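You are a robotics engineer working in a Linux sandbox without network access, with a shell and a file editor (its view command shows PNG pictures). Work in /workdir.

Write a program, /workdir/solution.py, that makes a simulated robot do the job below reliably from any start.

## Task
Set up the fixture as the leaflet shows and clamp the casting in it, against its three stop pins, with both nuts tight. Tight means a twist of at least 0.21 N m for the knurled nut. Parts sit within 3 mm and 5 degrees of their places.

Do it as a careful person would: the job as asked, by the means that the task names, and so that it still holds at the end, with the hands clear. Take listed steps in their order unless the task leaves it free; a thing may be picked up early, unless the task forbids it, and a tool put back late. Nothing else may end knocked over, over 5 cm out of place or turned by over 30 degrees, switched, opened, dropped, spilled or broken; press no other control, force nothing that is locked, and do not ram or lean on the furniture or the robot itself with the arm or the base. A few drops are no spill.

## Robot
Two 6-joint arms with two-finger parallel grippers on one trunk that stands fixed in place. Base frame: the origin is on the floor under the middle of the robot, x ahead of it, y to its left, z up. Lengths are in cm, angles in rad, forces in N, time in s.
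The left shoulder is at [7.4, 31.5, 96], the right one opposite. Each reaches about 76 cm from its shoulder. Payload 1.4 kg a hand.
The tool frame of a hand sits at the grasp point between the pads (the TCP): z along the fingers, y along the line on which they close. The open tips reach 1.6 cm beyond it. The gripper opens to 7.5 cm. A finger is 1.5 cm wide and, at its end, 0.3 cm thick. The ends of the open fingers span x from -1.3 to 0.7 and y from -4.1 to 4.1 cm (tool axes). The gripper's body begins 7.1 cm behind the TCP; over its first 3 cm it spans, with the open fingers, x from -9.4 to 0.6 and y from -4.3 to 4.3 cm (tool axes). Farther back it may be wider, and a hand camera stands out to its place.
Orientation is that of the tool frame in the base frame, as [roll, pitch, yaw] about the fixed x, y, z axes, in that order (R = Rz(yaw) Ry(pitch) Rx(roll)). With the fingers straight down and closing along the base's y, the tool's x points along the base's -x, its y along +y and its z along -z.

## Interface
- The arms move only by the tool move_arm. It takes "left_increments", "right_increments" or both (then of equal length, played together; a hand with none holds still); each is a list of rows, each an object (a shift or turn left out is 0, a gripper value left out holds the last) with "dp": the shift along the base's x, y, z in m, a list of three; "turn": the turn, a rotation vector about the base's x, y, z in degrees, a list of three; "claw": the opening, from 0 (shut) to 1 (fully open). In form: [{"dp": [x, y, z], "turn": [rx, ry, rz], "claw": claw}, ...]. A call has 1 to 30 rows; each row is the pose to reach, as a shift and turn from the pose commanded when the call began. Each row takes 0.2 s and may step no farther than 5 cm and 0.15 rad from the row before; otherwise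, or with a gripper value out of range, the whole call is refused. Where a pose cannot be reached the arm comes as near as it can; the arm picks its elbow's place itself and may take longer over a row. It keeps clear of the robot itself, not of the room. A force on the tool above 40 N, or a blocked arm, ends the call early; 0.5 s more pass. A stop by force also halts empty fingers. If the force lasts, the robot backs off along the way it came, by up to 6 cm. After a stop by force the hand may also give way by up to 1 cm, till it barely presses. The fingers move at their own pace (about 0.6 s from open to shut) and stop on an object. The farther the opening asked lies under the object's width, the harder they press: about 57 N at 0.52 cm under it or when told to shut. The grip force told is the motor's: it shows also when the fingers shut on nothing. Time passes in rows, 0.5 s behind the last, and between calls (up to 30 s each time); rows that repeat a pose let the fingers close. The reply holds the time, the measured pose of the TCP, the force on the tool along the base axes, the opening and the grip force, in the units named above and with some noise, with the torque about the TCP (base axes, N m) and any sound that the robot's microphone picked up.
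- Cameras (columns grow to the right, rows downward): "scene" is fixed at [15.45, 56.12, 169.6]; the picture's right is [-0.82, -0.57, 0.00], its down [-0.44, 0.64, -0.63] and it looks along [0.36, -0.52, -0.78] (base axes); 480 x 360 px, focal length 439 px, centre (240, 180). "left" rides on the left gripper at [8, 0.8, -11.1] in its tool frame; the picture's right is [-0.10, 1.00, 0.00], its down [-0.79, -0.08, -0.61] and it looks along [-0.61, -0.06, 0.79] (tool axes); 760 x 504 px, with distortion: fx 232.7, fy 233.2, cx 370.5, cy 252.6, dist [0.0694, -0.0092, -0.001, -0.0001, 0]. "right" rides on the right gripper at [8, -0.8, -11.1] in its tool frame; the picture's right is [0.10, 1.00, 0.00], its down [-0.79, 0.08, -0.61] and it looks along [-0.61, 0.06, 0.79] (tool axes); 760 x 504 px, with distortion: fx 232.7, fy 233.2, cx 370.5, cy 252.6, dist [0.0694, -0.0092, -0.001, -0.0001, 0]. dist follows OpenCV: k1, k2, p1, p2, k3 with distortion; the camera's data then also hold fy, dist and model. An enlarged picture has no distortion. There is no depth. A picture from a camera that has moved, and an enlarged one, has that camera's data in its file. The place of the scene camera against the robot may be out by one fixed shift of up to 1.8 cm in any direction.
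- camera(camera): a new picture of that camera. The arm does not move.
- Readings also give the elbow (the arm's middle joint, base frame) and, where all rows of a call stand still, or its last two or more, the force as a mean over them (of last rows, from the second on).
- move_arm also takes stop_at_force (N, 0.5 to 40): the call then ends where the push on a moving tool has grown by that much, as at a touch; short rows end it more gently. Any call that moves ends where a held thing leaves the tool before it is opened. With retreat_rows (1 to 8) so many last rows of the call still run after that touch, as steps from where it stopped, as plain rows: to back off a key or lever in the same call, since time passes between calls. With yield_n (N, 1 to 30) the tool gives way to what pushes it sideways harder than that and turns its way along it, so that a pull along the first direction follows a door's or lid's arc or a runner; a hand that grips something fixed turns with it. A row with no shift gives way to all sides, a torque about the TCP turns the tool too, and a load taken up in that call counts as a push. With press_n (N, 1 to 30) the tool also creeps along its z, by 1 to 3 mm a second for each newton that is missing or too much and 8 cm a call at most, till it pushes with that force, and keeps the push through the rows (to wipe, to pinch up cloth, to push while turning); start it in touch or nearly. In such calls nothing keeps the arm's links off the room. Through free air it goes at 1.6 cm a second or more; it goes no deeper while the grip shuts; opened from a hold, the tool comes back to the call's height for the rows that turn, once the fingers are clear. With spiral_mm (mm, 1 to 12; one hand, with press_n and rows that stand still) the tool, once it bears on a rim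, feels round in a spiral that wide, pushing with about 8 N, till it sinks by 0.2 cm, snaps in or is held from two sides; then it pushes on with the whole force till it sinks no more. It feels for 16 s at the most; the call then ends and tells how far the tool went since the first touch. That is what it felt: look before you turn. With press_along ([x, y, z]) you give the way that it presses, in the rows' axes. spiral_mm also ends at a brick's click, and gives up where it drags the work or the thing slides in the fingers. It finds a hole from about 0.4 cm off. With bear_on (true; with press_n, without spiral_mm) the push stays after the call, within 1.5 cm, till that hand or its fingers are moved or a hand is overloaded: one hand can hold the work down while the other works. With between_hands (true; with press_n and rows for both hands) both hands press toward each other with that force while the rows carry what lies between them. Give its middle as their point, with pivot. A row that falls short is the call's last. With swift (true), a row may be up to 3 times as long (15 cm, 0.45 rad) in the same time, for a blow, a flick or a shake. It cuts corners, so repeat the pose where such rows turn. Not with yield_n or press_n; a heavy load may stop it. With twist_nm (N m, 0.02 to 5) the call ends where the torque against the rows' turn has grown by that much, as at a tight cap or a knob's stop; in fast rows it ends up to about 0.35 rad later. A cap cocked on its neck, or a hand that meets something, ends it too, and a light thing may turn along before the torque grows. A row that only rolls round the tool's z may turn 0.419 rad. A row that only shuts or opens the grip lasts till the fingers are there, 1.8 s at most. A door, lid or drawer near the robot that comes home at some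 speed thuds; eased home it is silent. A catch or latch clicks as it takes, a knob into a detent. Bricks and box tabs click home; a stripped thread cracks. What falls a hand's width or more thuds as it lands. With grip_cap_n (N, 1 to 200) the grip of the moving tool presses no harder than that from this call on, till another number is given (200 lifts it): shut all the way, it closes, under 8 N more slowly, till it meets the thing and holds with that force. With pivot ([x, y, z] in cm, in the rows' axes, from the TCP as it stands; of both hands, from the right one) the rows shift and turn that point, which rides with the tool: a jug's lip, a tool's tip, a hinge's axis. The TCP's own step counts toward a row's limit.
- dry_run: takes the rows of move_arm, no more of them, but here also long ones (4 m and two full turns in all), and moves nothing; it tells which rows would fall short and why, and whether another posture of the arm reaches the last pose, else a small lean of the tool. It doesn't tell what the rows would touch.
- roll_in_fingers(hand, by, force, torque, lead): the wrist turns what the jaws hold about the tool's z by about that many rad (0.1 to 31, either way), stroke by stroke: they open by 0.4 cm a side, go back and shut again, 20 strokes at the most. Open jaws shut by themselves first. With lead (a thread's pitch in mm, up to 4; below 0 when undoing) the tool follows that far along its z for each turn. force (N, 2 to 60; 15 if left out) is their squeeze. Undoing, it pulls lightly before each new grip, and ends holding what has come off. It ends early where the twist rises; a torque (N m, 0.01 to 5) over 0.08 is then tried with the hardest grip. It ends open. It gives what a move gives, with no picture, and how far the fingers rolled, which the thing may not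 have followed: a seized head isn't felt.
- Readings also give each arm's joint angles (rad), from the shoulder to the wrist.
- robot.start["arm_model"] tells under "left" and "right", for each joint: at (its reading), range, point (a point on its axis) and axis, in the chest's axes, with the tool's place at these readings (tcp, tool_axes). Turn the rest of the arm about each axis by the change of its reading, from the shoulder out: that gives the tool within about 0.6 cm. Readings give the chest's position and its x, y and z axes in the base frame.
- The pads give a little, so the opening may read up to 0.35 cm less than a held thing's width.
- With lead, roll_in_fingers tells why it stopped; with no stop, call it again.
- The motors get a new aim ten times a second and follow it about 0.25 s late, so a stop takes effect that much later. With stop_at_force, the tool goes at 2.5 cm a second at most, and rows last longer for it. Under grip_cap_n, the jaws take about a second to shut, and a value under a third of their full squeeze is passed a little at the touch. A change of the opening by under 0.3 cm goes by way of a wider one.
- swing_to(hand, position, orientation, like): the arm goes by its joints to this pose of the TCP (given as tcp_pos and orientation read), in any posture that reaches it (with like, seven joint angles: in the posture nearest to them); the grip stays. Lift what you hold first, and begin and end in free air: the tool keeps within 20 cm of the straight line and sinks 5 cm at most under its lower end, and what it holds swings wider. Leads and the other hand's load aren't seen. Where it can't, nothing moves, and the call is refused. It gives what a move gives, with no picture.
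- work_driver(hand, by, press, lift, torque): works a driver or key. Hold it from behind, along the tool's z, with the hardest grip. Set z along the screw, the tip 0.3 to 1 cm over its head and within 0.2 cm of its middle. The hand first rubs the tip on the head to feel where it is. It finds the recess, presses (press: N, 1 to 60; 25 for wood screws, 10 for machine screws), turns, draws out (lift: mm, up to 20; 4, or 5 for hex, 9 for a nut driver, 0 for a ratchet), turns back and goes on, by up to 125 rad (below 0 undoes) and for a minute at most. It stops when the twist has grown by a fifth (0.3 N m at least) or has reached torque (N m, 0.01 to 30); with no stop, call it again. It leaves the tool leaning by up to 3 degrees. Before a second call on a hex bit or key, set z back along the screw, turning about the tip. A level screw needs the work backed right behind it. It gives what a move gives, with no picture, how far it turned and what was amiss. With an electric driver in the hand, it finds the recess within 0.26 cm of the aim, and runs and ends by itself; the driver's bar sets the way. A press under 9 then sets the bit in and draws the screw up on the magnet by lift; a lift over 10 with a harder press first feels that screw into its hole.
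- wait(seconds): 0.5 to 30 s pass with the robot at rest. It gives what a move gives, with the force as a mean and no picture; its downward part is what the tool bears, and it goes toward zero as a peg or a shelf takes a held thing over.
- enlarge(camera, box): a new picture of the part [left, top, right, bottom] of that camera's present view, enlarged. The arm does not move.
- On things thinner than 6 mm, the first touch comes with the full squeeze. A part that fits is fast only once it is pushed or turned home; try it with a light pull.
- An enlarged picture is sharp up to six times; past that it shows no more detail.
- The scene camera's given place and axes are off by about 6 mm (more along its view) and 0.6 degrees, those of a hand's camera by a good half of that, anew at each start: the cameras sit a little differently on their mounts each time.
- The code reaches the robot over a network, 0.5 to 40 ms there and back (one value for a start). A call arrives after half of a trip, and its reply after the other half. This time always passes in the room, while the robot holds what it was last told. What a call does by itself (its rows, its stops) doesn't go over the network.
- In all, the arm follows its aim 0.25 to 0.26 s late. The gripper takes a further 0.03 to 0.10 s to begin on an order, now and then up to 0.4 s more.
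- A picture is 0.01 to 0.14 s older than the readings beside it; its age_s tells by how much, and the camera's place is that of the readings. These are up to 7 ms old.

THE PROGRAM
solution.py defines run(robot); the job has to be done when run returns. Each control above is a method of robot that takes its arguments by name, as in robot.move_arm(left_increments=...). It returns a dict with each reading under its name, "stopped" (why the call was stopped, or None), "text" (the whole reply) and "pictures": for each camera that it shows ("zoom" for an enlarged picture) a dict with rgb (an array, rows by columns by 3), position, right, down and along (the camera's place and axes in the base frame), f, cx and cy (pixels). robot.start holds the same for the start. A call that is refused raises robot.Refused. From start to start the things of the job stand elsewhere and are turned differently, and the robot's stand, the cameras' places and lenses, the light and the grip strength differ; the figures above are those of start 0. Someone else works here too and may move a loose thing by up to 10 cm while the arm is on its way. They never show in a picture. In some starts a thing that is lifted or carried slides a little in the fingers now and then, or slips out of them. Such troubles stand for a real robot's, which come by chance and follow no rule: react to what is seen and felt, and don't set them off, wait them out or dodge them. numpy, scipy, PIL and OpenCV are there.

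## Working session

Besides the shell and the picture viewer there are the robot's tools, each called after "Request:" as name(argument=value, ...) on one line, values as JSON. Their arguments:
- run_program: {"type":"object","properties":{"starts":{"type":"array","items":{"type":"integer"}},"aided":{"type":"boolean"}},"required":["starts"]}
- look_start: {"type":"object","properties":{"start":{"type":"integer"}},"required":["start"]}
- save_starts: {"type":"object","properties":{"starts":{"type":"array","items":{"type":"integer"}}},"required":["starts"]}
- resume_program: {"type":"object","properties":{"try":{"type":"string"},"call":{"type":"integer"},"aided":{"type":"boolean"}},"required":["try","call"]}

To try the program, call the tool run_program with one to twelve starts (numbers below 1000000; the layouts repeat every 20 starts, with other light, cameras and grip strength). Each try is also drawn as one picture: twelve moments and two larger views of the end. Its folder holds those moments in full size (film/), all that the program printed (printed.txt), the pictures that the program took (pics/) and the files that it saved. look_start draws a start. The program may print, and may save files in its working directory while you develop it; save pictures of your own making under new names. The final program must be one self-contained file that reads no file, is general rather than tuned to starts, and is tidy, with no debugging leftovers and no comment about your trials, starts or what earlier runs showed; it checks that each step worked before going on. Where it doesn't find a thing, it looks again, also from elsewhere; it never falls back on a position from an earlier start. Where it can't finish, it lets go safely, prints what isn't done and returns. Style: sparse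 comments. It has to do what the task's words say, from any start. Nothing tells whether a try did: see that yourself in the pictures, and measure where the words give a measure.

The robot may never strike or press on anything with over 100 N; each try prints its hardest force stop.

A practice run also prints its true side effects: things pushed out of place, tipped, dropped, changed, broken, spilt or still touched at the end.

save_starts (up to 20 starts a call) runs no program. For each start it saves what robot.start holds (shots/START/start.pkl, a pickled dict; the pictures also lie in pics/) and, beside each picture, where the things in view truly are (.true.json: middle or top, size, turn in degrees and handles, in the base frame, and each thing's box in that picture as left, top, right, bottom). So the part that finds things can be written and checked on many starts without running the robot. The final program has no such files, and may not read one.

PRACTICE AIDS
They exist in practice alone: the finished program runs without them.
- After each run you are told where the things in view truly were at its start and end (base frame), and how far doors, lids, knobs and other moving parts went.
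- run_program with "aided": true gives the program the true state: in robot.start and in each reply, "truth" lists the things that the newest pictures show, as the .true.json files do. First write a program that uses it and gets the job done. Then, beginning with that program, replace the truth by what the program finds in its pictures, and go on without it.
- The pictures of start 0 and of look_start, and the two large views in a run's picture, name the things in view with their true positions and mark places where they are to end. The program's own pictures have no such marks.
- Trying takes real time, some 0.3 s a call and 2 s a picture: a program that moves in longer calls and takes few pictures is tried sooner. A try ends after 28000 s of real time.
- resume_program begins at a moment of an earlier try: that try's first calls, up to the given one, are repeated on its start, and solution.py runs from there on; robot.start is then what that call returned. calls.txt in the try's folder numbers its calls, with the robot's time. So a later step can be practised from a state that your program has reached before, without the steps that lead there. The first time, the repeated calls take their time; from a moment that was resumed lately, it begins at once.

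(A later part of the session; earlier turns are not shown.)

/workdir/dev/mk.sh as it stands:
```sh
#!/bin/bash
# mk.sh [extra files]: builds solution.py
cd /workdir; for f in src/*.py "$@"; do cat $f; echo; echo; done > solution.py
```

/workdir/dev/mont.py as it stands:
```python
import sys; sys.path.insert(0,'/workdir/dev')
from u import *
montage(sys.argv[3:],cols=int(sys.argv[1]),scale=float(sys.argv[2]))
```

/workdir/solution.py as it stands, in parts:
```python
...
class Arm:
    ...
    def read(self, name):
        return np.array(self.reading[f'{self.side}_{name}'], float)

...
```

View /workdir/runs/035_start105/film.png

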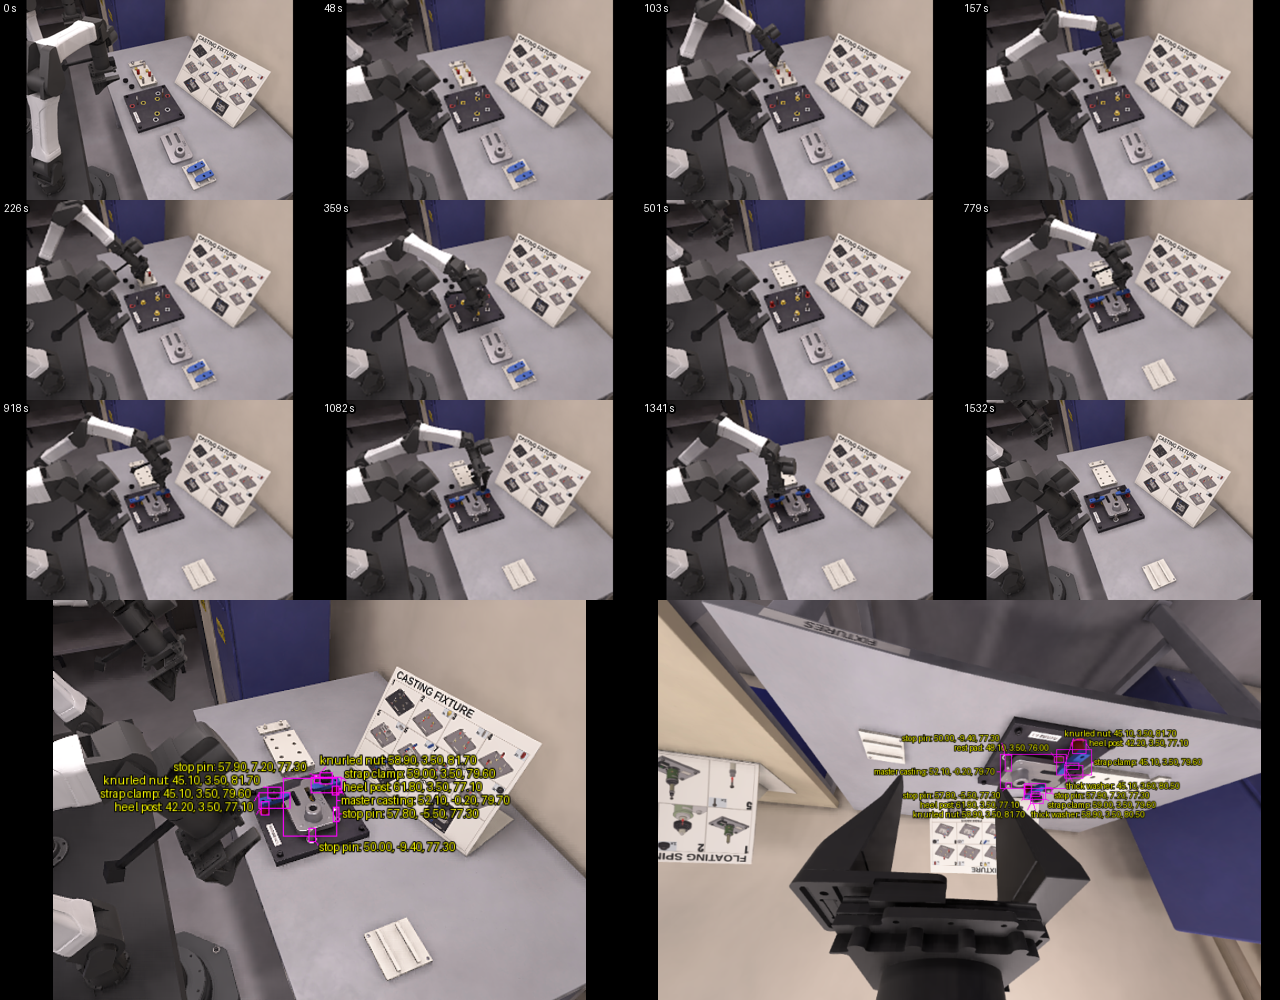

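```bash
cd /workdir; dev/mk.sh; wc -l solution.py; python3 -m pyflakes solution.py 2>&1 | head; grep -nE "open\(|pickle|imwrite|truth|DEBUG|dbg" solution.py | head; tail -5 solution.py | cat -A | cut -c1-80; ls runs | head -30; ls dev | head -80
```

```text
2195 solution.py
python3.13: No module named pyflakes
        print('Not done: ' + ', '.join(step[0] for step in steps) + '.')$
    else:$
        print('The casting is clamped against its stop pins, and both nuts are t
$
$
002_start12
003_start0
004_start0
004_start1
004_start10
004_start13
004_start14
004_start17
004_start19
004_start2
004_start3
004_start5
004_start7
004_start9
005_start0
006_start0
007_start0
008_start0
008_start11
008_start12
008_start4
008_start5
008_start9
009_start12
009_start5
009_start9
010_start0
011_start0
011_start21
012_start0
ba.py
base0.py
drops8.pkl
fake.py
fing.py
fr.py
fr2.py
h.py
jl.py
kin.py
lib.py
mk.sh
mont.py
off.py
pic.py
r.py
replay.py
rp2.py
shape.py
sub.py
u.py
walk.py
x1.py
x10.py
x11.py
x12.py
x13.py
x2.py
x3.py
x4.py
x5.py
x6.py
x7.py
x8.py
x9.py
```

```bash
cd /workdir; ls runs/002_start12 runs/002_start12/pics | head -40; ls runs/003_start0 runs/003_start0/pics | head -40; ls pics | head
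```

```text
runs/002_start12:
calls.txt
film
film.png
pics
printed.txt
solution.py

runs/002_start12/pics:
000_left.json
000_left.png
000_right.json
000_right.png
000_scene.json
000_scene.png
001_zoom.json
001_zoom.png
002_zoom.json
002_zoom.png
003_zoom.json
003_zoom.png
004_zoom.json
004_zoom.png
005_zoom.json
005_zoom.png
006_zoom.json
006_zoom.png
007_zoom.json
007_zoom.png
008_zoom.json
008_zoom.png
009_zoom.json
009_zoom.png
010_zoom.json
010_zoom.png
runs/003_start0:
calls.txt
film
film.png
log.pkl
pics
printed.txt
solution.py

runs/003_start0/pics:
000_left.json
000_left.png
000_right.json
000_right.png
000_scene.json
000_scene.png
002_right.json
002_right.png
003_zoom.json
003_zoom.png
005_right.json
005_right.png
006_zoom.json
006_zoom.png
008_right.json
008_right.png
009_zoom.json
009_zoom.png
012_right.json
012_right.png
014_right.json
014_right.png
016_right.json
016_right.png
019_left.json
019_left.png
020_scene.json
020_scene.png
```

```bash
cd /workdir; ls runs/002_start12/pics/*.png | wc -l; python3 dev/mont.py 4 0.6 runs/002_start12/pics/0*_zoom.png && echo ok; python3 -c "
from PIL import Image; print(Image.open('/tmp/m.png').size)"
```

```text
13
ok
(1152, 648)
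```

View /tmp/m.png

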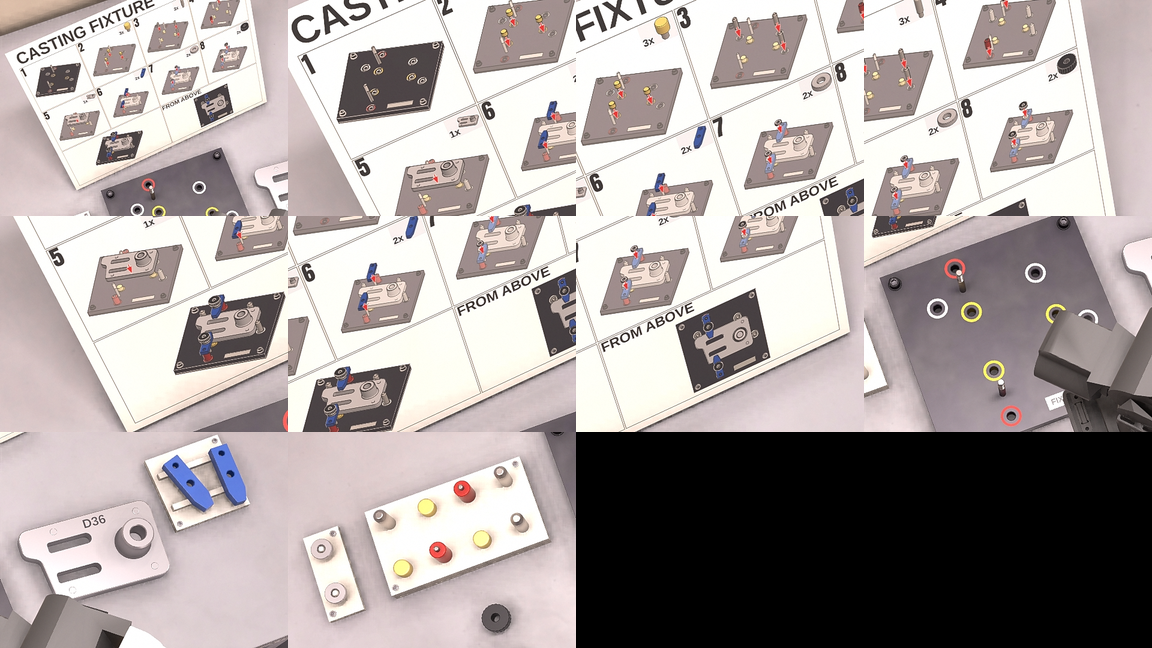

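```bash
cd /workdir; cat > dev/mk.sh <<'EOF'
#!/bin/bash
# mk.sh [extra files]: builds solution.py
cd /workdir; python3 - "$@" <<'PY'
import glob, sys
parts = [open(f).read().strip('\n') for f in sorted(glob.glob('src/*.py')) + sys.argv[1:]]
open('solution.py', 'w').write('\n\n\n'.join(parts) + '\n')
PY
EOF
dev/mk.sh; wc -l solution.py; python3 -c "import ast;ast.parse(open('solution.py').read())"; cp solution.py /tmp/clean036.py; md5sum solution.py
```

```text
2192 solution.py
e3f4f0a1afef83ad23cde89bd0811fb8  solution.py
```

Request:
run_program(starts=[102,103,101,104])

```text
start 102: the program ran to its end; ended at 1347 s after 656 calls; force stops 0; side effects: none; picture: runs/036_start102/film.png
truly, at the start (base frame, cm): rest pad middle [53.3, 31.7, 76.0], turned -90.0 degrees; rest pad middle [53.3, 22.7, 76.0], turned -90.0 degrees; rest pad middle [58.7, 27.2, 76.0], turned -90.0 degrees; stop pin middle [58.7, 31.7, 77.3], turned -90.0 degrees; stop pin middle [58.8, 18.3, 77.3], turned -90.0 degrees; stop pin middle [53.3, 18.3, 77.3], turned -90.0 degrees; heel post middle [53.3, 27.2, 77.1], turned -90.0 degrees; heel post middle [58.7, 22.8, 77.1], turned -90.0 degrees; master casting middle [54.1, -24.2, 76.3], turned -101.0 degrees; strap clamp middle [56.3, -37.9, 76.2], turned -92.0 degrees; thick washer middle [53.4, 39.5, 76.1], turned -90.0 degrees; strap clamp middle [55.8, -42.9, 76.2], turned -90.0 degrees; thick washer middle [58.6, 39.5, 76.1], turned -90.0 degrees; knurled nut middle [40.2, 26.3, 74.9], turned -83.0 degrees; knurled nut middle [42.0, 16.3, 74.9], turned -93.0 degrees
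truly, at the end (base frame, cm): rest pad middle [52.0, -6.0, 76.0], turned -129.0 degrees; rest pad middle [55.9, 3.5, 76.0], turned -95.0 degrees; rest pad middle [48.1, 3.5, 76.0], turned -103.0 degrees; stop pin middle [50.0, -9.3, 77.3], turned -133.0 degrees; stop pin middle [57.9, 7.2, 77.3], turned -79.0 degrees; stop pin middle [57.8, -5.5, 77.3], turned -97.0 degrees; heel post middle [61.8, 3.5, 77.1], turned -97.0 degrees; heel post middle [42.2, 3.5, 77.1], turned -103.0 degrees; master casting middle [52.1, -0.1, 79.7], turned -90.0 degrees; strap clamp middle [58.9, 3.5, 79.6], turned -91.0 degrees; thick washer middle [58.9, 3.5, 80.5], turned -128.0 degrees; strap clamp middle [45.1, 3.6, 79.6], turned 91.0 degrees; thick washer middle [45.1, 3.5, 80.5], turned -179.0 degrees; knurled nut middle [45.1, 3.5, 81.7], turned -164.0 degrees; knurled nut middle [58.9, 3.5, 81.7], turned -144.0 degrees
The casting is clamped against its stop pins, and both nuts are tight.

start 103: the program ran to its end; ended at 1781 s after 888 calls; force stops 0; side effects: none; picture: runs/036_start103/film.png
truly, at the start (base frame, cm): rest pad middle [53.3, 31.7, 76.0], turned -90.0 degrees; rest pad middle [53.3, 22.7, 76.0], turned -90.0 degrees; rest pad middle [58.7, 27.2, 76.0], turned -90.0 degrees; stop pin middle [58.7, 31.7, 77.3], turned -90.0 degrees; stop pin middle [58.8, 18.3, 77.3], turned -90.0 degrees; stop pin middle [53.3, 18.3, 77.3], turned -90.0 degrees; heel post middle [53.3, 27.2, 77.1], turned -90.0 degrees; heel post middle [58.7, 22.8, 77.1], turned -90.0 degrees; master casting middle [57.8, -24.9, 76.3], turned -92.0 degrees; strap clamp middle [56.6, -37.0, 76.2], turned -88.0 degrees; thick washer middle [53.4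, 39.5, 76.1], turned -90.0 degrees; strap clamp middle [55.3, -43.9, 76.2], turned -90.0 degrees; thick washer middle [58.6, 39.5, 76.1], turned -90.0 degrees; knurled nut middle [40.5, 23.7, 74.9], turned -82.0 degrees; knurled nut middle [47.2, 21.6, 74.9], turned -97.0 degrees
truly, at the end (base frame, cm): rest pad middle [52.0, -6.0, 76.0], turned -130.0 degrees; rest pad middle [55.9, 3.5, 76.0], turned -79.0 degrees; rest pad middle [48.1, 3.5, 76.0], turned -103.0 degrees; stop pin middle [50.0, -9.4, 77.3], turned -147.0 degrees; stop pin middle [57.9, 7.2, 77.3], turned -80.0 degrees; stop pin middle [57.8, -5.5, 77.3], turned -95.0 degrees; heel post middle [61.8, 3.5, 77.1], turned -98.0 degrees; heel post middle [42.2, 3.5, 77.1], turned -101.0 degrees; master casting middle [52.1, -0.2, 79.7], turned -91.0 degrees; strap clamp middle [43.9, -22.9, 75.1], turned -3.0 degrees; thick washer middle [53.4, 39.5, 76.1], turned -90.0 degrees; strap clamp middle [55.3, -43.9, 76.2], turned -90.0 degrees; thick washer middle [58.6, 39.5, 76.1], turned -90.0 degrees; knurled nut middle [40.5, 23.7, 74.9], turned -82.0 degrees; knurled nut middle [47.2, 21.6, 74.9], turned -97.0 degrees
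far strap: the strap has slipped in the fingers.
far strap: no strap can be taken.
far strap: no strap can be taken.
far strap: the strap has slipped in the fingers.
Not done: far strap, near strap, far washer, near washer, far knurled nut, near knurled nut.

start 101: the program ran to its end; ended at 1439 s after 710 calls; force stops 0; side effects: none; picture: runs/036_start101/film.png
truly, at the start (base frame, cm): rest pad middle [53.3, 31.7, 76.0], turned -90.0 degrees; rest pad middle [53.3, 22.7, 76.0], turned -90.0 degrees; rest pad middle [58.7, 27.2, 76.0], turned -90.0 degrees; stop pin middle [58.7, 31.7, 77.3], turned -90.0 degrees; stop pin middle [58.8, 18.3, 77.3], turned -90.0 degrees; stop pin middle [53.3, 18.3, 77.3], turned -90.0 degrees; heel post middle [53.3, 27.2, 77.1], turned -90.0 degrees; heel post middle [58.7, 22.8, 77.1], turned -90.0 degrees; master casting middle [51.5, -24.6, 76.3], turned -96.0 degrees; strap clamp middle [55.9, -38.0, 76.2], turned -96.0 degrees; thick washer middle [53.4, 39.5, 76.1], turned -90.0 degrees; strap clamp middle [56.4, -43.2, 76.2], turned -83.0 degrees; thick washer middle [58.6, 39.5, 76.1], turned -90.0 degrees; knurled nut middle [38.4, 16.5, 74.9], turned -114.0 degrees; knurled nut middle [45.2, 22.1, 74.9], turned -111.0 degrees
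truly, at the end (base frame, cm): rest pad middle [52.0, -6.0, 76.0], turned -129.0 degrees; rest pad middle [55.9, 3.5, 76.0], turned -78.0 degrees; rest pad middle [48.1, 3.5, 76.0], turned -103.0 degrees; stop pin middle [50.0, -9.3, 77.3], turned -128.0 degrees; stop pin middle [57.9, 7.2, 77.3], turned -79.0 degrees; stop pin middle [57.9, -5.5, 77.3], turned -124.0 degrees; heel post middle [61.8, 3.5, 77.1], turned -96.0 degrees; heel post middle [42.2, 3.5, 77.1], turned -101.0 degrees; master casting middle [52.2, -0.1, 79.7], turned -90.0 degrees; strap clamp middle [59.0, 3.5, 79.6], turned -90.0 degrees; thick washer middle [58.9, 3.4, 80.5], turned -127.0 degrees; strap clamp middle [45.1, 3.5, 79.6], turned 90.0 degrees; thick washer middle [45.1, 3.6, 80.5], turned -179.0 degrees; knurled nut middle [58.9, 3.5, 81.7], turned -161.0 degrees; knurled nut middle [45.1, 3.5, 81.7], turned -179.0 degrees
near knurled nut: the knurled nut has slipped in the fingers.
While freeing the hands: the knurled nut has slipped in the fingers.
The casting is clamped against its stop pins, and both nuts are tight.

start 104: the program ran to its end; ended at 1408 s after 653 calls; force stops 0; side effects: none; picture: runs/036_start104/film.png
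truly, at the start (base frame, cm): rest pad middle [53.3, 31.7, 76.0], turned -90.0 degrees; rest pad middle [53.3, 22.7, 76.0], turned -90.0 degrees; rest pad middle [58.7, 27.2, 76.0], turned -90.0 degrees; stop pin middle [58.7, 31.7, 77.3], turned -90.0 degrees; stop pin middle [58.8, 18.3, 77.3], turned -90.0 degrees; stop pin middle [53.3, 18.3, 77.3], turned -90.0 degrees; heel post middle [53.3, 27.2, 77.1], turned -90.0 degrees; heel post middle [58.7, 22.8, 77.1], turned -90.0 degrees; master casting middle [49.8, -25.1, 76.3], turned -87.0 degrees; strap clamp middle [56.8, -38.1, 76.2], turned -85.0 degrees; thick washer middle [53.4, 39.5, 76.1], turned -90.0 degrees; strap clamp middle [56.4, -42.9, 76.2], turned -91.0 degrees; thick washer middle [58.6, 39.5, 76.1], turned -90.0 degrees; knurled nut middle [41.1, 28.8, 74.9], turned -95.0 degrees; knurled nut middle [41.6, 16.9, 74.9], turned -125.0 degrees
truly, at the end (base frame, cm): rest pad middle [52.0, -6.0, 76.0], turned -130.0 degrees; rest pad middle [55.9, 3.5, 76.0], turned -79.0 degrees; rest pad middle [48.1, 3.5, 76.0], turned -102.0 degrees; stop pin middle [50.0, -9.3, 77.3], turned -137.0 degrees; stop pin middle [57.9, 7.2, 77.3], turned -123.0 degrees; stop pin middle [57.8, -5.5, 77.3], turned -125.0 degrees; heel post middle [61.8, 3.5, 77.1], turned -97.0 degrees; heel post middle [42.2, 3.5, 77.1], turned -102.0 degrees; master casting middle [52.1, -0.1, 79.7], turned -90.0 degrees; strap clamp middle [58.9, 3.5, 79.6], turned -90.0 degrees; thick washer middle [58.9, 3.5, 80.5], turned -128.0 degrees; strap clamp middle [45.0, 3.5, 79.6], turned 90.0 degrees; thick washer middle [45.1, 3.5, 80.5], turned -179.0 degrees; knurled nut middle [45.1, 3.5, 81.7], turned -167.0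 degrees; knurled nut middle [58.9, 3.5, 81.7], turned -180.0 degrees
far strap: the strap has slipped in the fingers.
The casting is clamped against its stop pins, and both nuts are tight.
```

View /workdir/runs/036_start103/film.png

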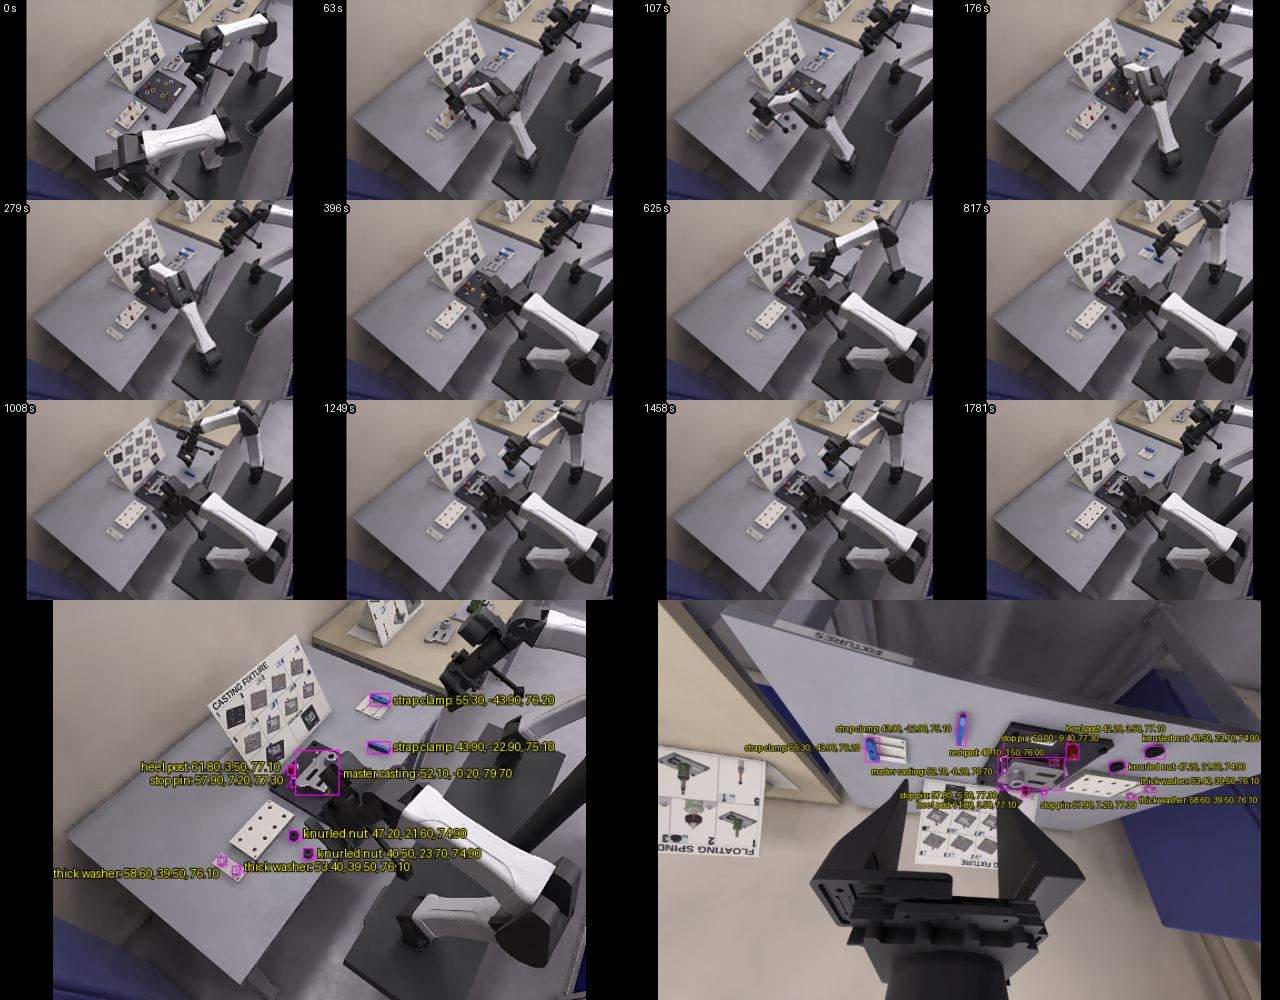

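```bash
cd /workdir; ls runs/036_start103 | head; wc -l runs/036_start103/calls.txt; sed -n 300,420p runs/036_start103/calls.txt | cut -c1-200; cat dev/h.py; cat dev/replay.py | head -80
```

```text
calls.txt
film
film.png
pics
printed.txt
solution.py
888 runs/036_start103/calls.txt
300 474.6 s move_arm
301 476.4 s move_arm
302 476.5 s enlarge
303 479.4 s move_arm
304 479.5 s enlarge
305 482.0 s move_arm
306 483.1 s move_arm
307 484.7 s move_arm
308 484.8 s enlarge
309 494.4 s move_arm
310 494.4 s enlarge
311 494.5 s enlarge
312 494.5 s enlarge
313 504.2 s move_arm
314 505.0 s move_arm
315 505.0 s enlarge
316 507.2 s move_arm
317 507.2 s enlarge
318 508.5 s move_arm
319 509.6 s move_arm
320 511.2 s move_arm
321 517.3 s move_arm
322 517.4 s enlarge
323 518.4 s enlarge
324 521.3 s move_arm
325 522.2 s move_arm
326 523.4 s move_arm
327 524.4 s move_arm
328 525.5 s move_arm
329 527.1 s move_arm
330 535.0 s move_arm
331 540.7 s move_arm
332 540.8 s enlarge
333 543.0 s move_arm
334 543.0 s enlarge
335 544.3 s move_arm
336 545.3 s move_arm
337 546.4 s move_arm
338 548.0 s move_arm
339 550.1 s move_arm
340 551.3 s move_arm
341 552.7 s move_arm
342 553.4 s swing_to
343 558.9 s move_arm
344 558.9 s enlarge
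345 560.2 s enlarge
346 561.7 s enlarge
347 561.8 s enlarge
348 561.9 s enlarge
349 567.5 s move_arm
350 567.5 s enlarge
351 569.2 s enlarge
352 592.8 s move_arm
353 592.8 s enlarge
354 599.8 s move_arm
355 599.9 s enlarge
356 601.4 s enlarge
357 624.7 s move_arm
358 624.8 s enlarge
359 626.3 s enlarge
360 650.4 s move_arm
361 650.5 s enlarge
362 653.7 s move_arm
363 653.7 s enlarge
364 655.2 s move_arm
365 656.2 s move_arm
366 657.2 s move_arm
367 658.1 s move_arm
368 659.3 s move_arm
369 660.5 s move_arm
370 664.5 s move_arm
371 664.6 s enlarge
372 666.4 s enlarge
373 678.4 s move_arm
374 678.5 s enlarge
375 684.0 s move_arm
376 684.1 s enlarge
377 686.3 s enlarge
378 697.6 s move_arm
379 697.6 s enlarge
380 699.1 s enlarge
381 718.2 s move_arm
382 718.3 s enlarge
383 721.3 s move_arm
384 721.4 s enlarge
385 723.0 s move_arm
386 724.1 s move_arm
387 725.7 s move_arm
388 732.5 s move_arm
389 734.2 s move_arm
390 734.3 s enlarge
391 735.4 s enlarge
392 738.2 s move_arm
393 739.1 s move_arm
394 740.1 s move_arm
395 741.3 s move_arm
396 742.2 s move_arm
397 743.4 s move_arm
398 745.0 s move_arm
399 751.1 s move_arm
400 751.1 s enlarge
401 752.5 s enlarge
402 771.1 s move_arm
403 771.2 s enlarge
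404 774.0 s move_arm
405 774.0 s enlarge
406 775.2 s move_arm
407 776.1 s move_arm
408 777.1 s move_arm
409 778.3 s move_arm
410 779.9 s move_arm
411 786.7 s move_arm
412 788.7 s move_arm
413 788.7 s enlarge
414 789.9 s enlarge
415 791.9 s move_arm
416 793.3 s move_arm
417 794.4 s move_arm
418 795.4 s move_arm
419 797.2 s move_arm
420 801.4 s move_arm
import pickle,time,os,sys,traceback
np.set_printoptions(precision=2,suppress=True,linewidth=250,floatmode="fixed",sign=" ")
D=vec(1,1,1,57.3,57.3,57.3)
class DBG: n=0;log=[];f=None;dir='.';draw=True;truth={};k=0
def dbg(*a):
    if DBG.f is None: DBG.f=open(DBG.dir+'/dbg.txt','w')
    print('%03d'%DBG.n,*[round(float(x),2) if isinstance(x,(float,np.floating)) else x for x in a],file=DBG.f,flush=True)
class Logged:
    def __init__(s,r): s.r=r;s.start=DBG.start=pickle.load(open(RESUME,'rb'))['start'] if RESUME else dict(r.start);s.Refused=getattr(r,'Refused',Exception)
    def __getattr__(s,name):
        def call(**k):
            r=getattr(s.r,name)(**k);DBG.n+=1
            DBG.log.append((name,k,{a:({c:{x:y for x,y in p.items() if x!='rgb'} for c,p in b.items()} if a=='pictures' else b) for a,b in r.items()}))
            if r.get('truth'): DBG.truth=r['truth']
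            if r.get('stopped'): dbg('STOPPED',r['stopped'])
            t=r.get('text','')
            for w in ('reach','sound','heard','clear of','thud','click'):
                if w in t: dbg('TEXT',[l for l in t.split('\n') if w in l][0][:260]);break
            return r
        return call
def _draw(view,pts,tag,col=(255,0,255)):
    if not DBG.draw: return
    if getattr(view,'im',None) is None: view.im=view.rgb.copy();view.n=DBG.n
    for p in view.project(pts):
        if np.abs(p).max()<5000: cv2.circle(view.im,(int(round(p[0]*8)),int(round(p[1]*8))),6,col,-1,cv2.LINE_AA,3)
    cv2.imwrite(DBG.dir+'/o_%03d.jpg'%view.n,view.im[...,::-1],[1,88])
_fe=fit_edges
def fit_edges(view,model,*a,**k):
    f=_fe(view,model,*a,**k);DBG.fit=f;DBG.model=model;return f
def _last(view,col):
    P,_,c,_=DBG.model(DBG.fit.values,None);p=view.pose;view.pose=c;_draw(view,P,'',col);view.pose=p
def hook(cls,name):
    def deco(g):
        f=getattr(cls,name,None)
        if f: setattr(cls,name,lambda *a,**k:g(f,*a,**k))
    return deco
@hook(Cell,'sight_plate')
def _(f,c,arm,view,*a,**k):
    r=f(c,arm,view,*a,**k);DBG.sup.append('%.2f/%d'%(r.support,r.count));return r
DBG.sup=[]
@hook(Cell,'locate')
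def _(f,c,arm,view,*a,**k):
    DBG.sup=[];p=arm.pose;r=f(c,arm,view,*a,**k);dbg(' reg',arm.side[0],r,*DBG.sup,p.to(arm.pose)*D);_last(view,(0,255,0));return r
@hook(Cell,'calibrate')
def _(f,c,arm,view,*a,**k):
    p=arm.mount;r=f(c,arm,view,*a,**k);dbg(' cal',arm.side[0],r,DBG.fit.support,DBG.fit.count,p.to(arm.mount)*D);_last(view,(0,255,255));return r
def _say(x): return '%s %s lean%.0f yaw%.0f'%(x.kind.name,x.pose.p,x.pose.lean,x.pose.yaw)
@hook(Cell,'survey')
def _(f,c,arm):
    t=time.time();f(c,arm);dbg(' survey',time.time()-t,'; '.join(_say(x) for x in c.loose))
    for x in c.loose: _draw(DBG.view,x.pose(x.edges(DBG.view.pose.p,.15)[0]),'')
@hook(Finder,'sightings')
def _(f,c,arm,view,kind,spot,*a):
    t=time.time();r=f(c,arm,view,kind,spot,*a);b=sorted(r,key=lambda e:-e[0])[:4]
    dbg(' sight',spot,time.time()-t,'; '.join('m%.2f %s'%(m,_say(x)) for m,x in b))
    for m,x in b[:1]: _draw(view,x.pose(x.edges(view.pose.p,.15)[0]),'')
    return r
@hook(Finder,'examine')
def _(f,c,arm,kind,spot):
    r=f(c,arm,kind,spot);dbg('EXAMINE',kind.name,spot,r,_say(c.loose[0]) if r else '');return r
@hook(Finder,'hunt')
def _(f,c,arm,kind):
    dbg('HUNT',kind.name);return f(c,arm,kind)
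@hook(Retriever,'best_move')
def _(f,c,arm,thing):
    t=time.time();r=f(c,arm,thing);dbg('MOVE',arm.side,_say(thing),time.time()-t,_move(r));return r
def _att(R): return 'h%.0f t%.0f l%.0f'%(bearing(np.cross(R[:,1],Z)),np.degrees(np.arctan2(R[:,2]@unit(np.cross(R[:,1],Z)),-R[2,2])),np.degrees(np.arcsin(R[2,1])))
def _move(r):
    if not r: return None
    g,spot,axes=r;e=Pose((0,0,0),axes@g.in_hand.R)
    return 'grasp %.2f %s o%.1f at%.1f len%d -> %s %s => lean %.0f dir %.0f yaw %.0f'%(g.merit,_att(g.tool.R),g.opening,g.hold.point[2],g.hold.lengthwise,spot,_att(axes),e.lean,bearing(e.R[:,2]),e.yaw)
_fb=fit_body
def fit_body(view,body,*a,**k):
    f=_fb(view,body,*a,**k);DBG.fits.append((f,DBG.model,f.support));return f
DBG.fits=[]
def _chosen(view,pose,col=(255,0,255)):
    s=' '.join('%.2f%s'%(x[2],'*' if x[0].pose is pose else '') for x in DBG.fits)
    for f,m,_ in DBG.fits:
        if f.pose is pose: DBG.fit,DBG.model=f,m;_last(view,col)
    return s
@hook(Cell,'find_again')
def _(f,c,arm,thing,*a,**k):
    DBG.fits=[];p=thing.pose;r=f(c,arm,thing,*a,**k);dbg(' again',thing.kind.name,r,_chosen(DBG.view,thing.pose),p.to(thing.pose)*D);return r
@hook(Cell,'fit_held')
def _(f,c,arm,view,*a,**k):
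    DBG.fits=[];p=arm.in_hand;r=f(c,arm,view,*a,**k);dbg(' held',r,_chosen(view,arm.held.pose),p.to(arm.in_hand)*D,'at',arm.held.pose(Z*arm.held.kind.low),arm.held.pose.lean,arm.held.pose.yaw);return r
@hook(Handler,'inspect')
def _(f,c,arm,thing,*a,**k):
    DBG.fits=[];r=f(c,arm,thing,*a,**k);dbg('INSPECT',thing.kind.name,_chosen(DBG.view,r),r and thing.pose.to(r)*D);return r
@hook(Handler,'plan')
def _(f,c,arm,thing,seat,*a,**k):
    t=time.time();r=f(c,arm,thing,seat,*a,**k);dbg('PLAN',thing.kind.name,thing.pose.p,seat.p,*['h%.0f t%.0f o%.1f m%.2f'%(s.heading,s.tilt,s.opening,s.merit) for s in r],time.time()-t);return r
@hook(Handler,'lift_of')
def _(f,c,arm,seat):
    r=f(c,arm,seat);dbg('  lift',r,((arm.pose*arm.in_hand)(Z*arm.held.kind.low)-seat.p)[:2]);return r
KINDS={k.name:k for k in (PAD,PIN,POST,WASHER,NUT,STRAP,CASTING)}
def _pack(v):
    if isinstance(v,Thing): return ('T',v.kind.name,v.pose.p,v.pose.R)
    if isinstance(v,Pose): return ('P',v.p,v.R)
    if isinstance(v,list): return [_pack(x) for x in v]
    return v
def _unpack(v):
    if isinstance(v,tuple) and v[0]=='T': return Thing(KINDS[v[1]],Pose(*v[2:]))
    if isinstance(v,tuple) and v[0]=='P': return Pose(*v[1:])
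    if isinstance(v,list): return [_unpack(x) for x in v]
    return v
def checkpoint(c):
    st={'n':DBG.n,'start':DBG.start,'cell':{k:_pack(v) for k,v in vars(c).items() if k not in('robot','left','right','studs','bolts')}}
    for a in (c.left,c.right):
        st[a.side]={k:_pack(v) for k,v in vars(a).items() if k not in('robot','chain','friction','casing','lens')};st[a.side+'f']=vars(a.friction)
        st[a.side]['reading']={k:v for k,v in a.reading.items() if k!='pictures'}
    pickle.dump(st,open(DBG.dir+'/ck_%03d.pkl'%DBG.n,'wb'));dbg('CHECKPOINT')
RESUME=None
def resume(c):
    if not RESUME: return False
    st=pickle.load(open(RESUME,'rb'));DBG.n=st['n']
    for k,v in st['cell'].items(): setattr(c,k,_unpack(v))
    for a in (c.left,c.right):
        for k,v in st[a.side].items(): setattr(a,k,_unpack(v))
        vars(a.friction).update(st[a.side+'f'])
    return True
@hook(Camera,'view')
def _(f,cam,*a,**k):
    DBG.view=f(cam,*a,**k);DBG.view.n0=DBG.n;DBG.poses[DBG.n]=DBG.view;_thin();return DBG.view
DBG.poses={}
def _thin():
    for n in list(DBG.poses)[-6:-5]:
        DBG.poses[n]=type('P',(),{'pose':DBG.poses[n].pose})
@hook(Cell,'find_scene_camera')
def _(f,c):
    f(c);dbg('SCENE',DBG.fit.support,DBG.fit.count,(c.left.base*c.scene.first_pose).to(c.scene_pose)*D);_last(DBG.view,(0,255,0))
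@hook(Finder,'novelties')
def _(f,c,kind):
    t=time.time();r=f(c,kind);dbg('NOVEL',time.time()-t,[v.n0 for v in c.memory[0]],*r);return r
@hook(Arm,'nudge')
def _(f,arm,goal,pt,*a,**k):
    p=arm.pose;r=f(arm,goal,pt,*a,**k);dbg('  nudge',goal(pt)-p(pt),'->',goal(pt)-arm.pose(pt),(arm.pose.to(goal)*D)[3:].round(1));return r
@hook(Arm,'go')
def _(f,arm,goal,*a,**k):
    r=f(arm,goal,*a,**k);dbg('  go',arm.pose.to(goal)*D,'F',arm.read('wrist_force'));return r
@hook(Arm,'grip')
def _(f,arm,o,*a,**k):
    p=arm.pose;r=f(arm,o,*a,**k);dbg('  grip',o,r,arm.read('finger_force'),p.to(arm.pose)*D);return r
_run=run
def run(robot):
    try: _run(Logged(robot))
    finally:
        pickle.dump((({k:v for k,v in DBG.start.items()}),DBG.log),open(DBG.dir+'/log.pkl','wb'))
        pickle.dump({n:(v.pose.p,v.pose.R) for n,v in DBG.poses.items()},open(DBG.dir+'/poses.pkl','wb'))
DBG.views={}
@hook(Arm,'look')
def _(f,arm,*a,**k):
    v=f(arm,*a,**k)
    if os.environ.get('KEEP'): DBG.views[DBG.n]=(v,arm)
    return v
@hook(Arm,'travel')
def _(f,arm,goal,*a,**k):
    r=f(arm,goal,*a,**k);dbg('  travel',arm.side[0],arm.pose.to(goal)*D,'elb',arm.motors[2],'fr',np.degrees(arm.friction.state[:,0]),np.degrees(arm.friction.state[:,1]));return r
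@hook(Job,'turn_nut')
def _(f,c,arm,nut,*a,**k):
    r=f(c,arm,nut,*a,**k);dbg('  turn',k.get('twist_nm'),r,bool(arm.reading['stopped']),nut.pose.p[2],arm.read('wrist_force'),arm.reading['t']);return r
DBG.t0=time.time()
@hook(Job,'persist')
def _(f,c,name,*a):
    dbg('STEP',name,c.left.reading['t'],time.time()-DBG.t0);return f(c,name,*a)
@hook(Job,'withdraw')
def _(f,c):
    dbg('WITHDRAW',sys.exc_info()[1],c.left.reading['t'],time.time()-DBG.t0);return f(c)
@hook(Finder,'propped')
def _(f,c,arm,view,kind,spot,*a):
    t=time.time();r=f(c,arm,view,kind,spot,*a);b=sorted(r,key=lambda e:-e[0])[:3]
    if b: dbg(' propped',spot,time.time()-t,'; '.join('m%.2f %s'%(m,_say(x)) for m,x in b))
    for m,x in b[:1]: _draw(view,x.pose(x.edges(view.pose.p,.15)[0]),'',(0,255,255))
    return r
# replay.py run_dir [solution]: feeds recorded replies to the current solution
import sys,pickle,glob,os,shutil,numpy as np
from PIL import Image
d=sys.argv[1];start,log=pickle.load(open(d+'/log.pkl','rb'))
PICS=sorted((f for f in glob.glob(d+'/pics/*.png') if '/000_' not in f),key=lambda f:int(os.path.basename(f).split('_')[0]))
PICS=PICS[len(PICS)-sum(len(l[2].get('pictures') or ()) for l in log):]
class End(BaseException): pass
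class R:
    Refused=type('Refused',(Exception,),{})
    def __init__(s): s.start=start;s.i=0
    def __getattr__(s,name):
        def call(**k):
            if name=='swing_to' and (s.i>=len(log) or log[s.i][0]!=name): raise s.Refused
            if name=='move_arm' and os.environ.get('SKIP') and s.i<len(log) and log[s.i][0]!=name: return s.last
            if name in('camera','enlarge'):
                while s.i<len(log) and log[s.i][0]=='move_arm' and os.environ.get('SKIP'): s.i+=1
            if s.i>=len(log) or log[s.i][0]!=name: print('replay ends at',s.i,name);raise End
            r=dict(log[s.i][2]);s.i+=1
            if r.get('pictures'): r['pictures']={c:dict(p,rgb=np.array(Image.open(PICS.pop(0)).convert('RGB'))) for c,p in r['pictures'].items()}
            if name=='move_arm': s.last=r
            return r
        return call
g={};exec(compile(open('/workdir/solution.py').read(),'solution.py','exec'),g)
shutil.rmtree('/tmp/rp',ignore_errors=True);os.makedirs('/tmp/rp');g['DBG'].dir='/tmp/rp'
try: g['run'](R())
except End: pass
if os.environ.get('KEEP'):
    pickle.dump({n:(v.pose.p,v.pose.R) for n,(v,a) in g['DBG'].views.items()}|{a.side:(a.mount.p,a.mount.R) for v,a in g['DBG'].views.values()},open(d+'/views.pkl','wb'))
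```

```bash
cd /workdir; cat dev/pic.py; ls runs/036_start103/pics/*.png | sed 's/.*\///' | tr '\n' ' ' | tail -c 2500; echo; grep -vc move_arm runs/036_start103/calls.txt
```

```text
import sys,glob,os,pickle
sys.path.insert(0,'/workdir/dev')
def pics(d):
    start,log=pickle.load(open(d+'/log.pkl','rb'))
    P=sorted((f for f in glob.glob(d+'/pics/*.png') if '/000_' not in f),key=lambda f:int(os.path.basename(f).split('_')[0]))
    return dict(zip([n+1 for n,l in enumerate(log) if l[2].get('pictures')],P))
if __name__=='__main__':
    import u
    P=pics(sys.argv[1]);u.montage([P[int(n)] for n in sys.argv[4:]],cols=int(sys.argv[2]),scale=float(sys.argv[3]))
png 292_zoom.png 299_zoom.png 301_zoom.png 310_zoom.png 314_zoom.png 317_zoom.png 318_zoom.png 319_zoom.png 321_zoom.png 323_zoom.png 330_zoom.png 333_zoom.png 337_zoom.png 341_zoom.png 343_zoom.png 347_zoom.png 350_zoom.png 351_zoom.png 352_zoom.png 355_zoom.png 357_zoom.png 362_zoom.png 363_zoom.png 373_zoom.png 375_zoom.png 386_zoom.png 387_zoom.png 388_zoom.png 389_zoom.png 390_zoom.png 392_zoom.png 393_zoom.png 396_zoom.png 398_zoom.png 399_zoom.png 402_zoom.png 403_zoom.png 405_zoom.png 407_zoom.png 416_zoom.png 417_zoom.png 419_zoom.png 421_zoom.png 422_zoom.png 425_zoom.png 426_zoom.png 428_zoom.png 430_zoom.png 436_zoom.png 437_zoom.png 447_zoom.png 448_zoom.png 450_zoom.png 452_zoom.png 461_zoom.png 462_zoom.png 469_zoom.png 470_zoom.png 473_zoom.png 475_zoom.png 482_zoom.png 483_zoom.png 490_zoom.png 491_zoom.png 493_zoom.png 495_zoom.png 504_zoom.png 505_zoom.png 512_zoom.png 513_zoom.png 515_zoom.png 517_zoom.png 525_zoom.png 526_zoom.png 533_zoom.png 534_zoom.png 536_zoom.png 538_zoom.png 545_zoom.png 546_zoom.png 553_zoom.png 554_zoom.png 556_zoom.png 558_zoom.png 566_zoom.png 567_zoom.png 575_zoom.png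 576_zoom.png 578_zoom.png 580_zoom.png 586_zoom.png 587_zoom.png 594_zoom.png 595_zoom.png 598_zoom.png 600_zoom.png 608_zoom.png 609_zoom.png 617_zoom.png 618_zoom.png 622_zoom.png 625_zoom.png 632_zoom.png 633_zoom.png 640_zoom.png 641_zoom.png 643_zoom.png 645_zoom.png 653_zoom.png 654_zoom.png 662_zoom.png 663_zoom.png 665_zoom.png 667_zoom.png 673_zoom.png 674_zoom.png 681_zoom.png 682_zoom.png 685_zoom.png 687_zoom.png 694_zoom.png 695_zoom.png 703_zoom.png 704_zoom.png 706_zoom.png 708_zoom.png 716_zoom.png 717_zoom.png 725_zoom.png 726_zoom.png 728_zoom.png 730_zoom.png 737_zoom.png 738_zoom.png 745_zoom.png 746_zoom.png 748_zoom.png 750_zoom.png 758_zoom.png 759_zoom.png 767_zoom.png 768_zoom.png 770_zoom.png 772_zoom.png 779_zoom.png 780_zoom.png 787_zoom.png 788_zoom.png 791_zoom.png 793_zoom.png 800_zoom.png 801_zoom.png 808_zoom.png 809_zoom.png 811_zoom.png 813_zoom.png 821_zoom.png 822_zoom.png 829_zoom.png 830_zoom.png 835_zoom.png 837_zoom.png 843_zoom.png 844_zoom.png 851_zoom.png 852_zoom.png 854_zoom.png 856_zoom.png 863_zoom.png 864_zoom.png 872_zoom.png 873_zoom.png 875_zoom.png 877_zoom.png 883_zoom.png 884_zoom.png 891_zoom.png 892_zoom.png 894_zoom.png 896_zoom.png 904_zoom.png 905_zoom.png 912_zoom.png 913_zoom.png 916_zoom.png 918_zoom.png 931_zoom.png 932_zoom.png 939_zoom.png 940_zoom.png 942_zoom.png 944_zoom.png 
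278
```

```bash
cd /workdir; P=runs/036_start103/pics; python3 dev/mont.py 6 0.35 $(for n in 375 386 387 388 389 390 392 393 396 398 399 402 403 405 407 416 417 419 421 422 425 426 428 430 436 437 447 448 450 452 461 462 469 470 473 475; do echo $P/${n}_zoom.png; done) && python3 -c "
from PIL import Image; print(Image.open('/tmp/m.png').size)"
```

```text
(1596, 1056)
```

View /tmp/m.png

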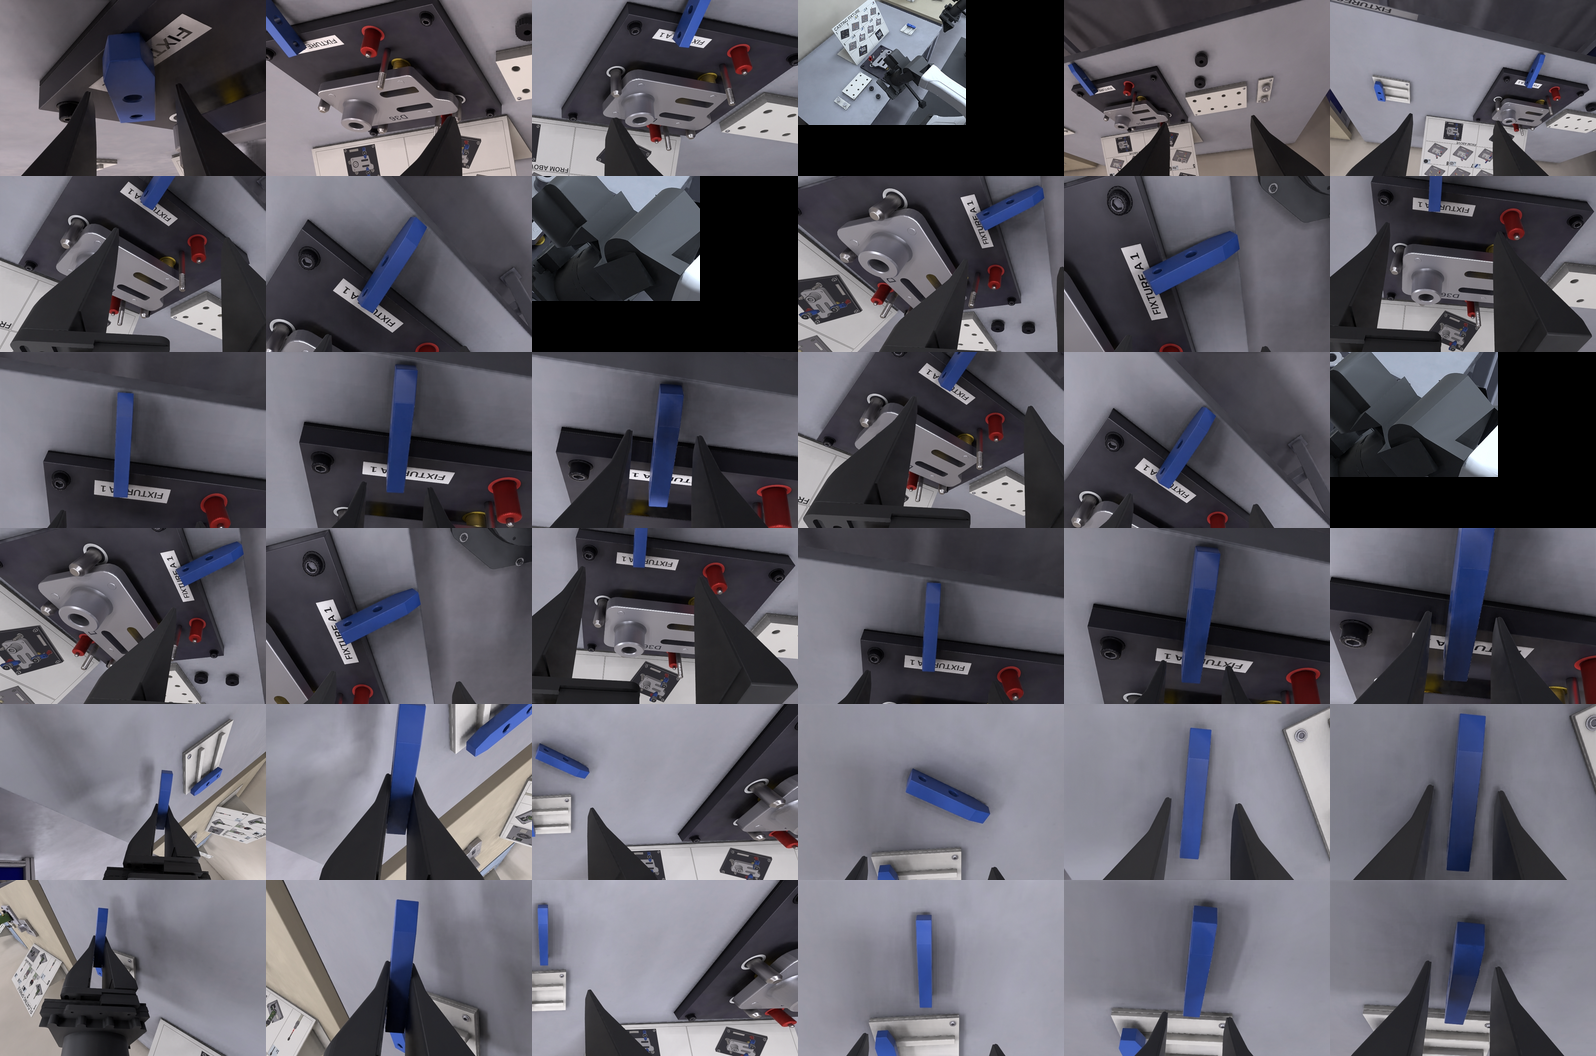

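```bash
cd /workdir; P=runs/036_start103/pics; python3 dev/mont.py 6 0.35 $(ls $P/*_zoom.png | awk -F/ '{n=$NF+0; if (n>=482) print}' | head -42) && python3 -c "
from PIL import Image; print(Image.open('/tmp/m.png').size)"; cat dev/fake.py | head -60; ls -t dev | head
```

```text
(1596, 1232)
# smoke test: runs solution.py on a recorded start with a crude kinematic robot; pictures come from a recorded run in order
mk.sh
x13.py
h.py
off.py
x11.py
lib.py
rp2.py
x12.py
drops8.pkl
x10.py
```

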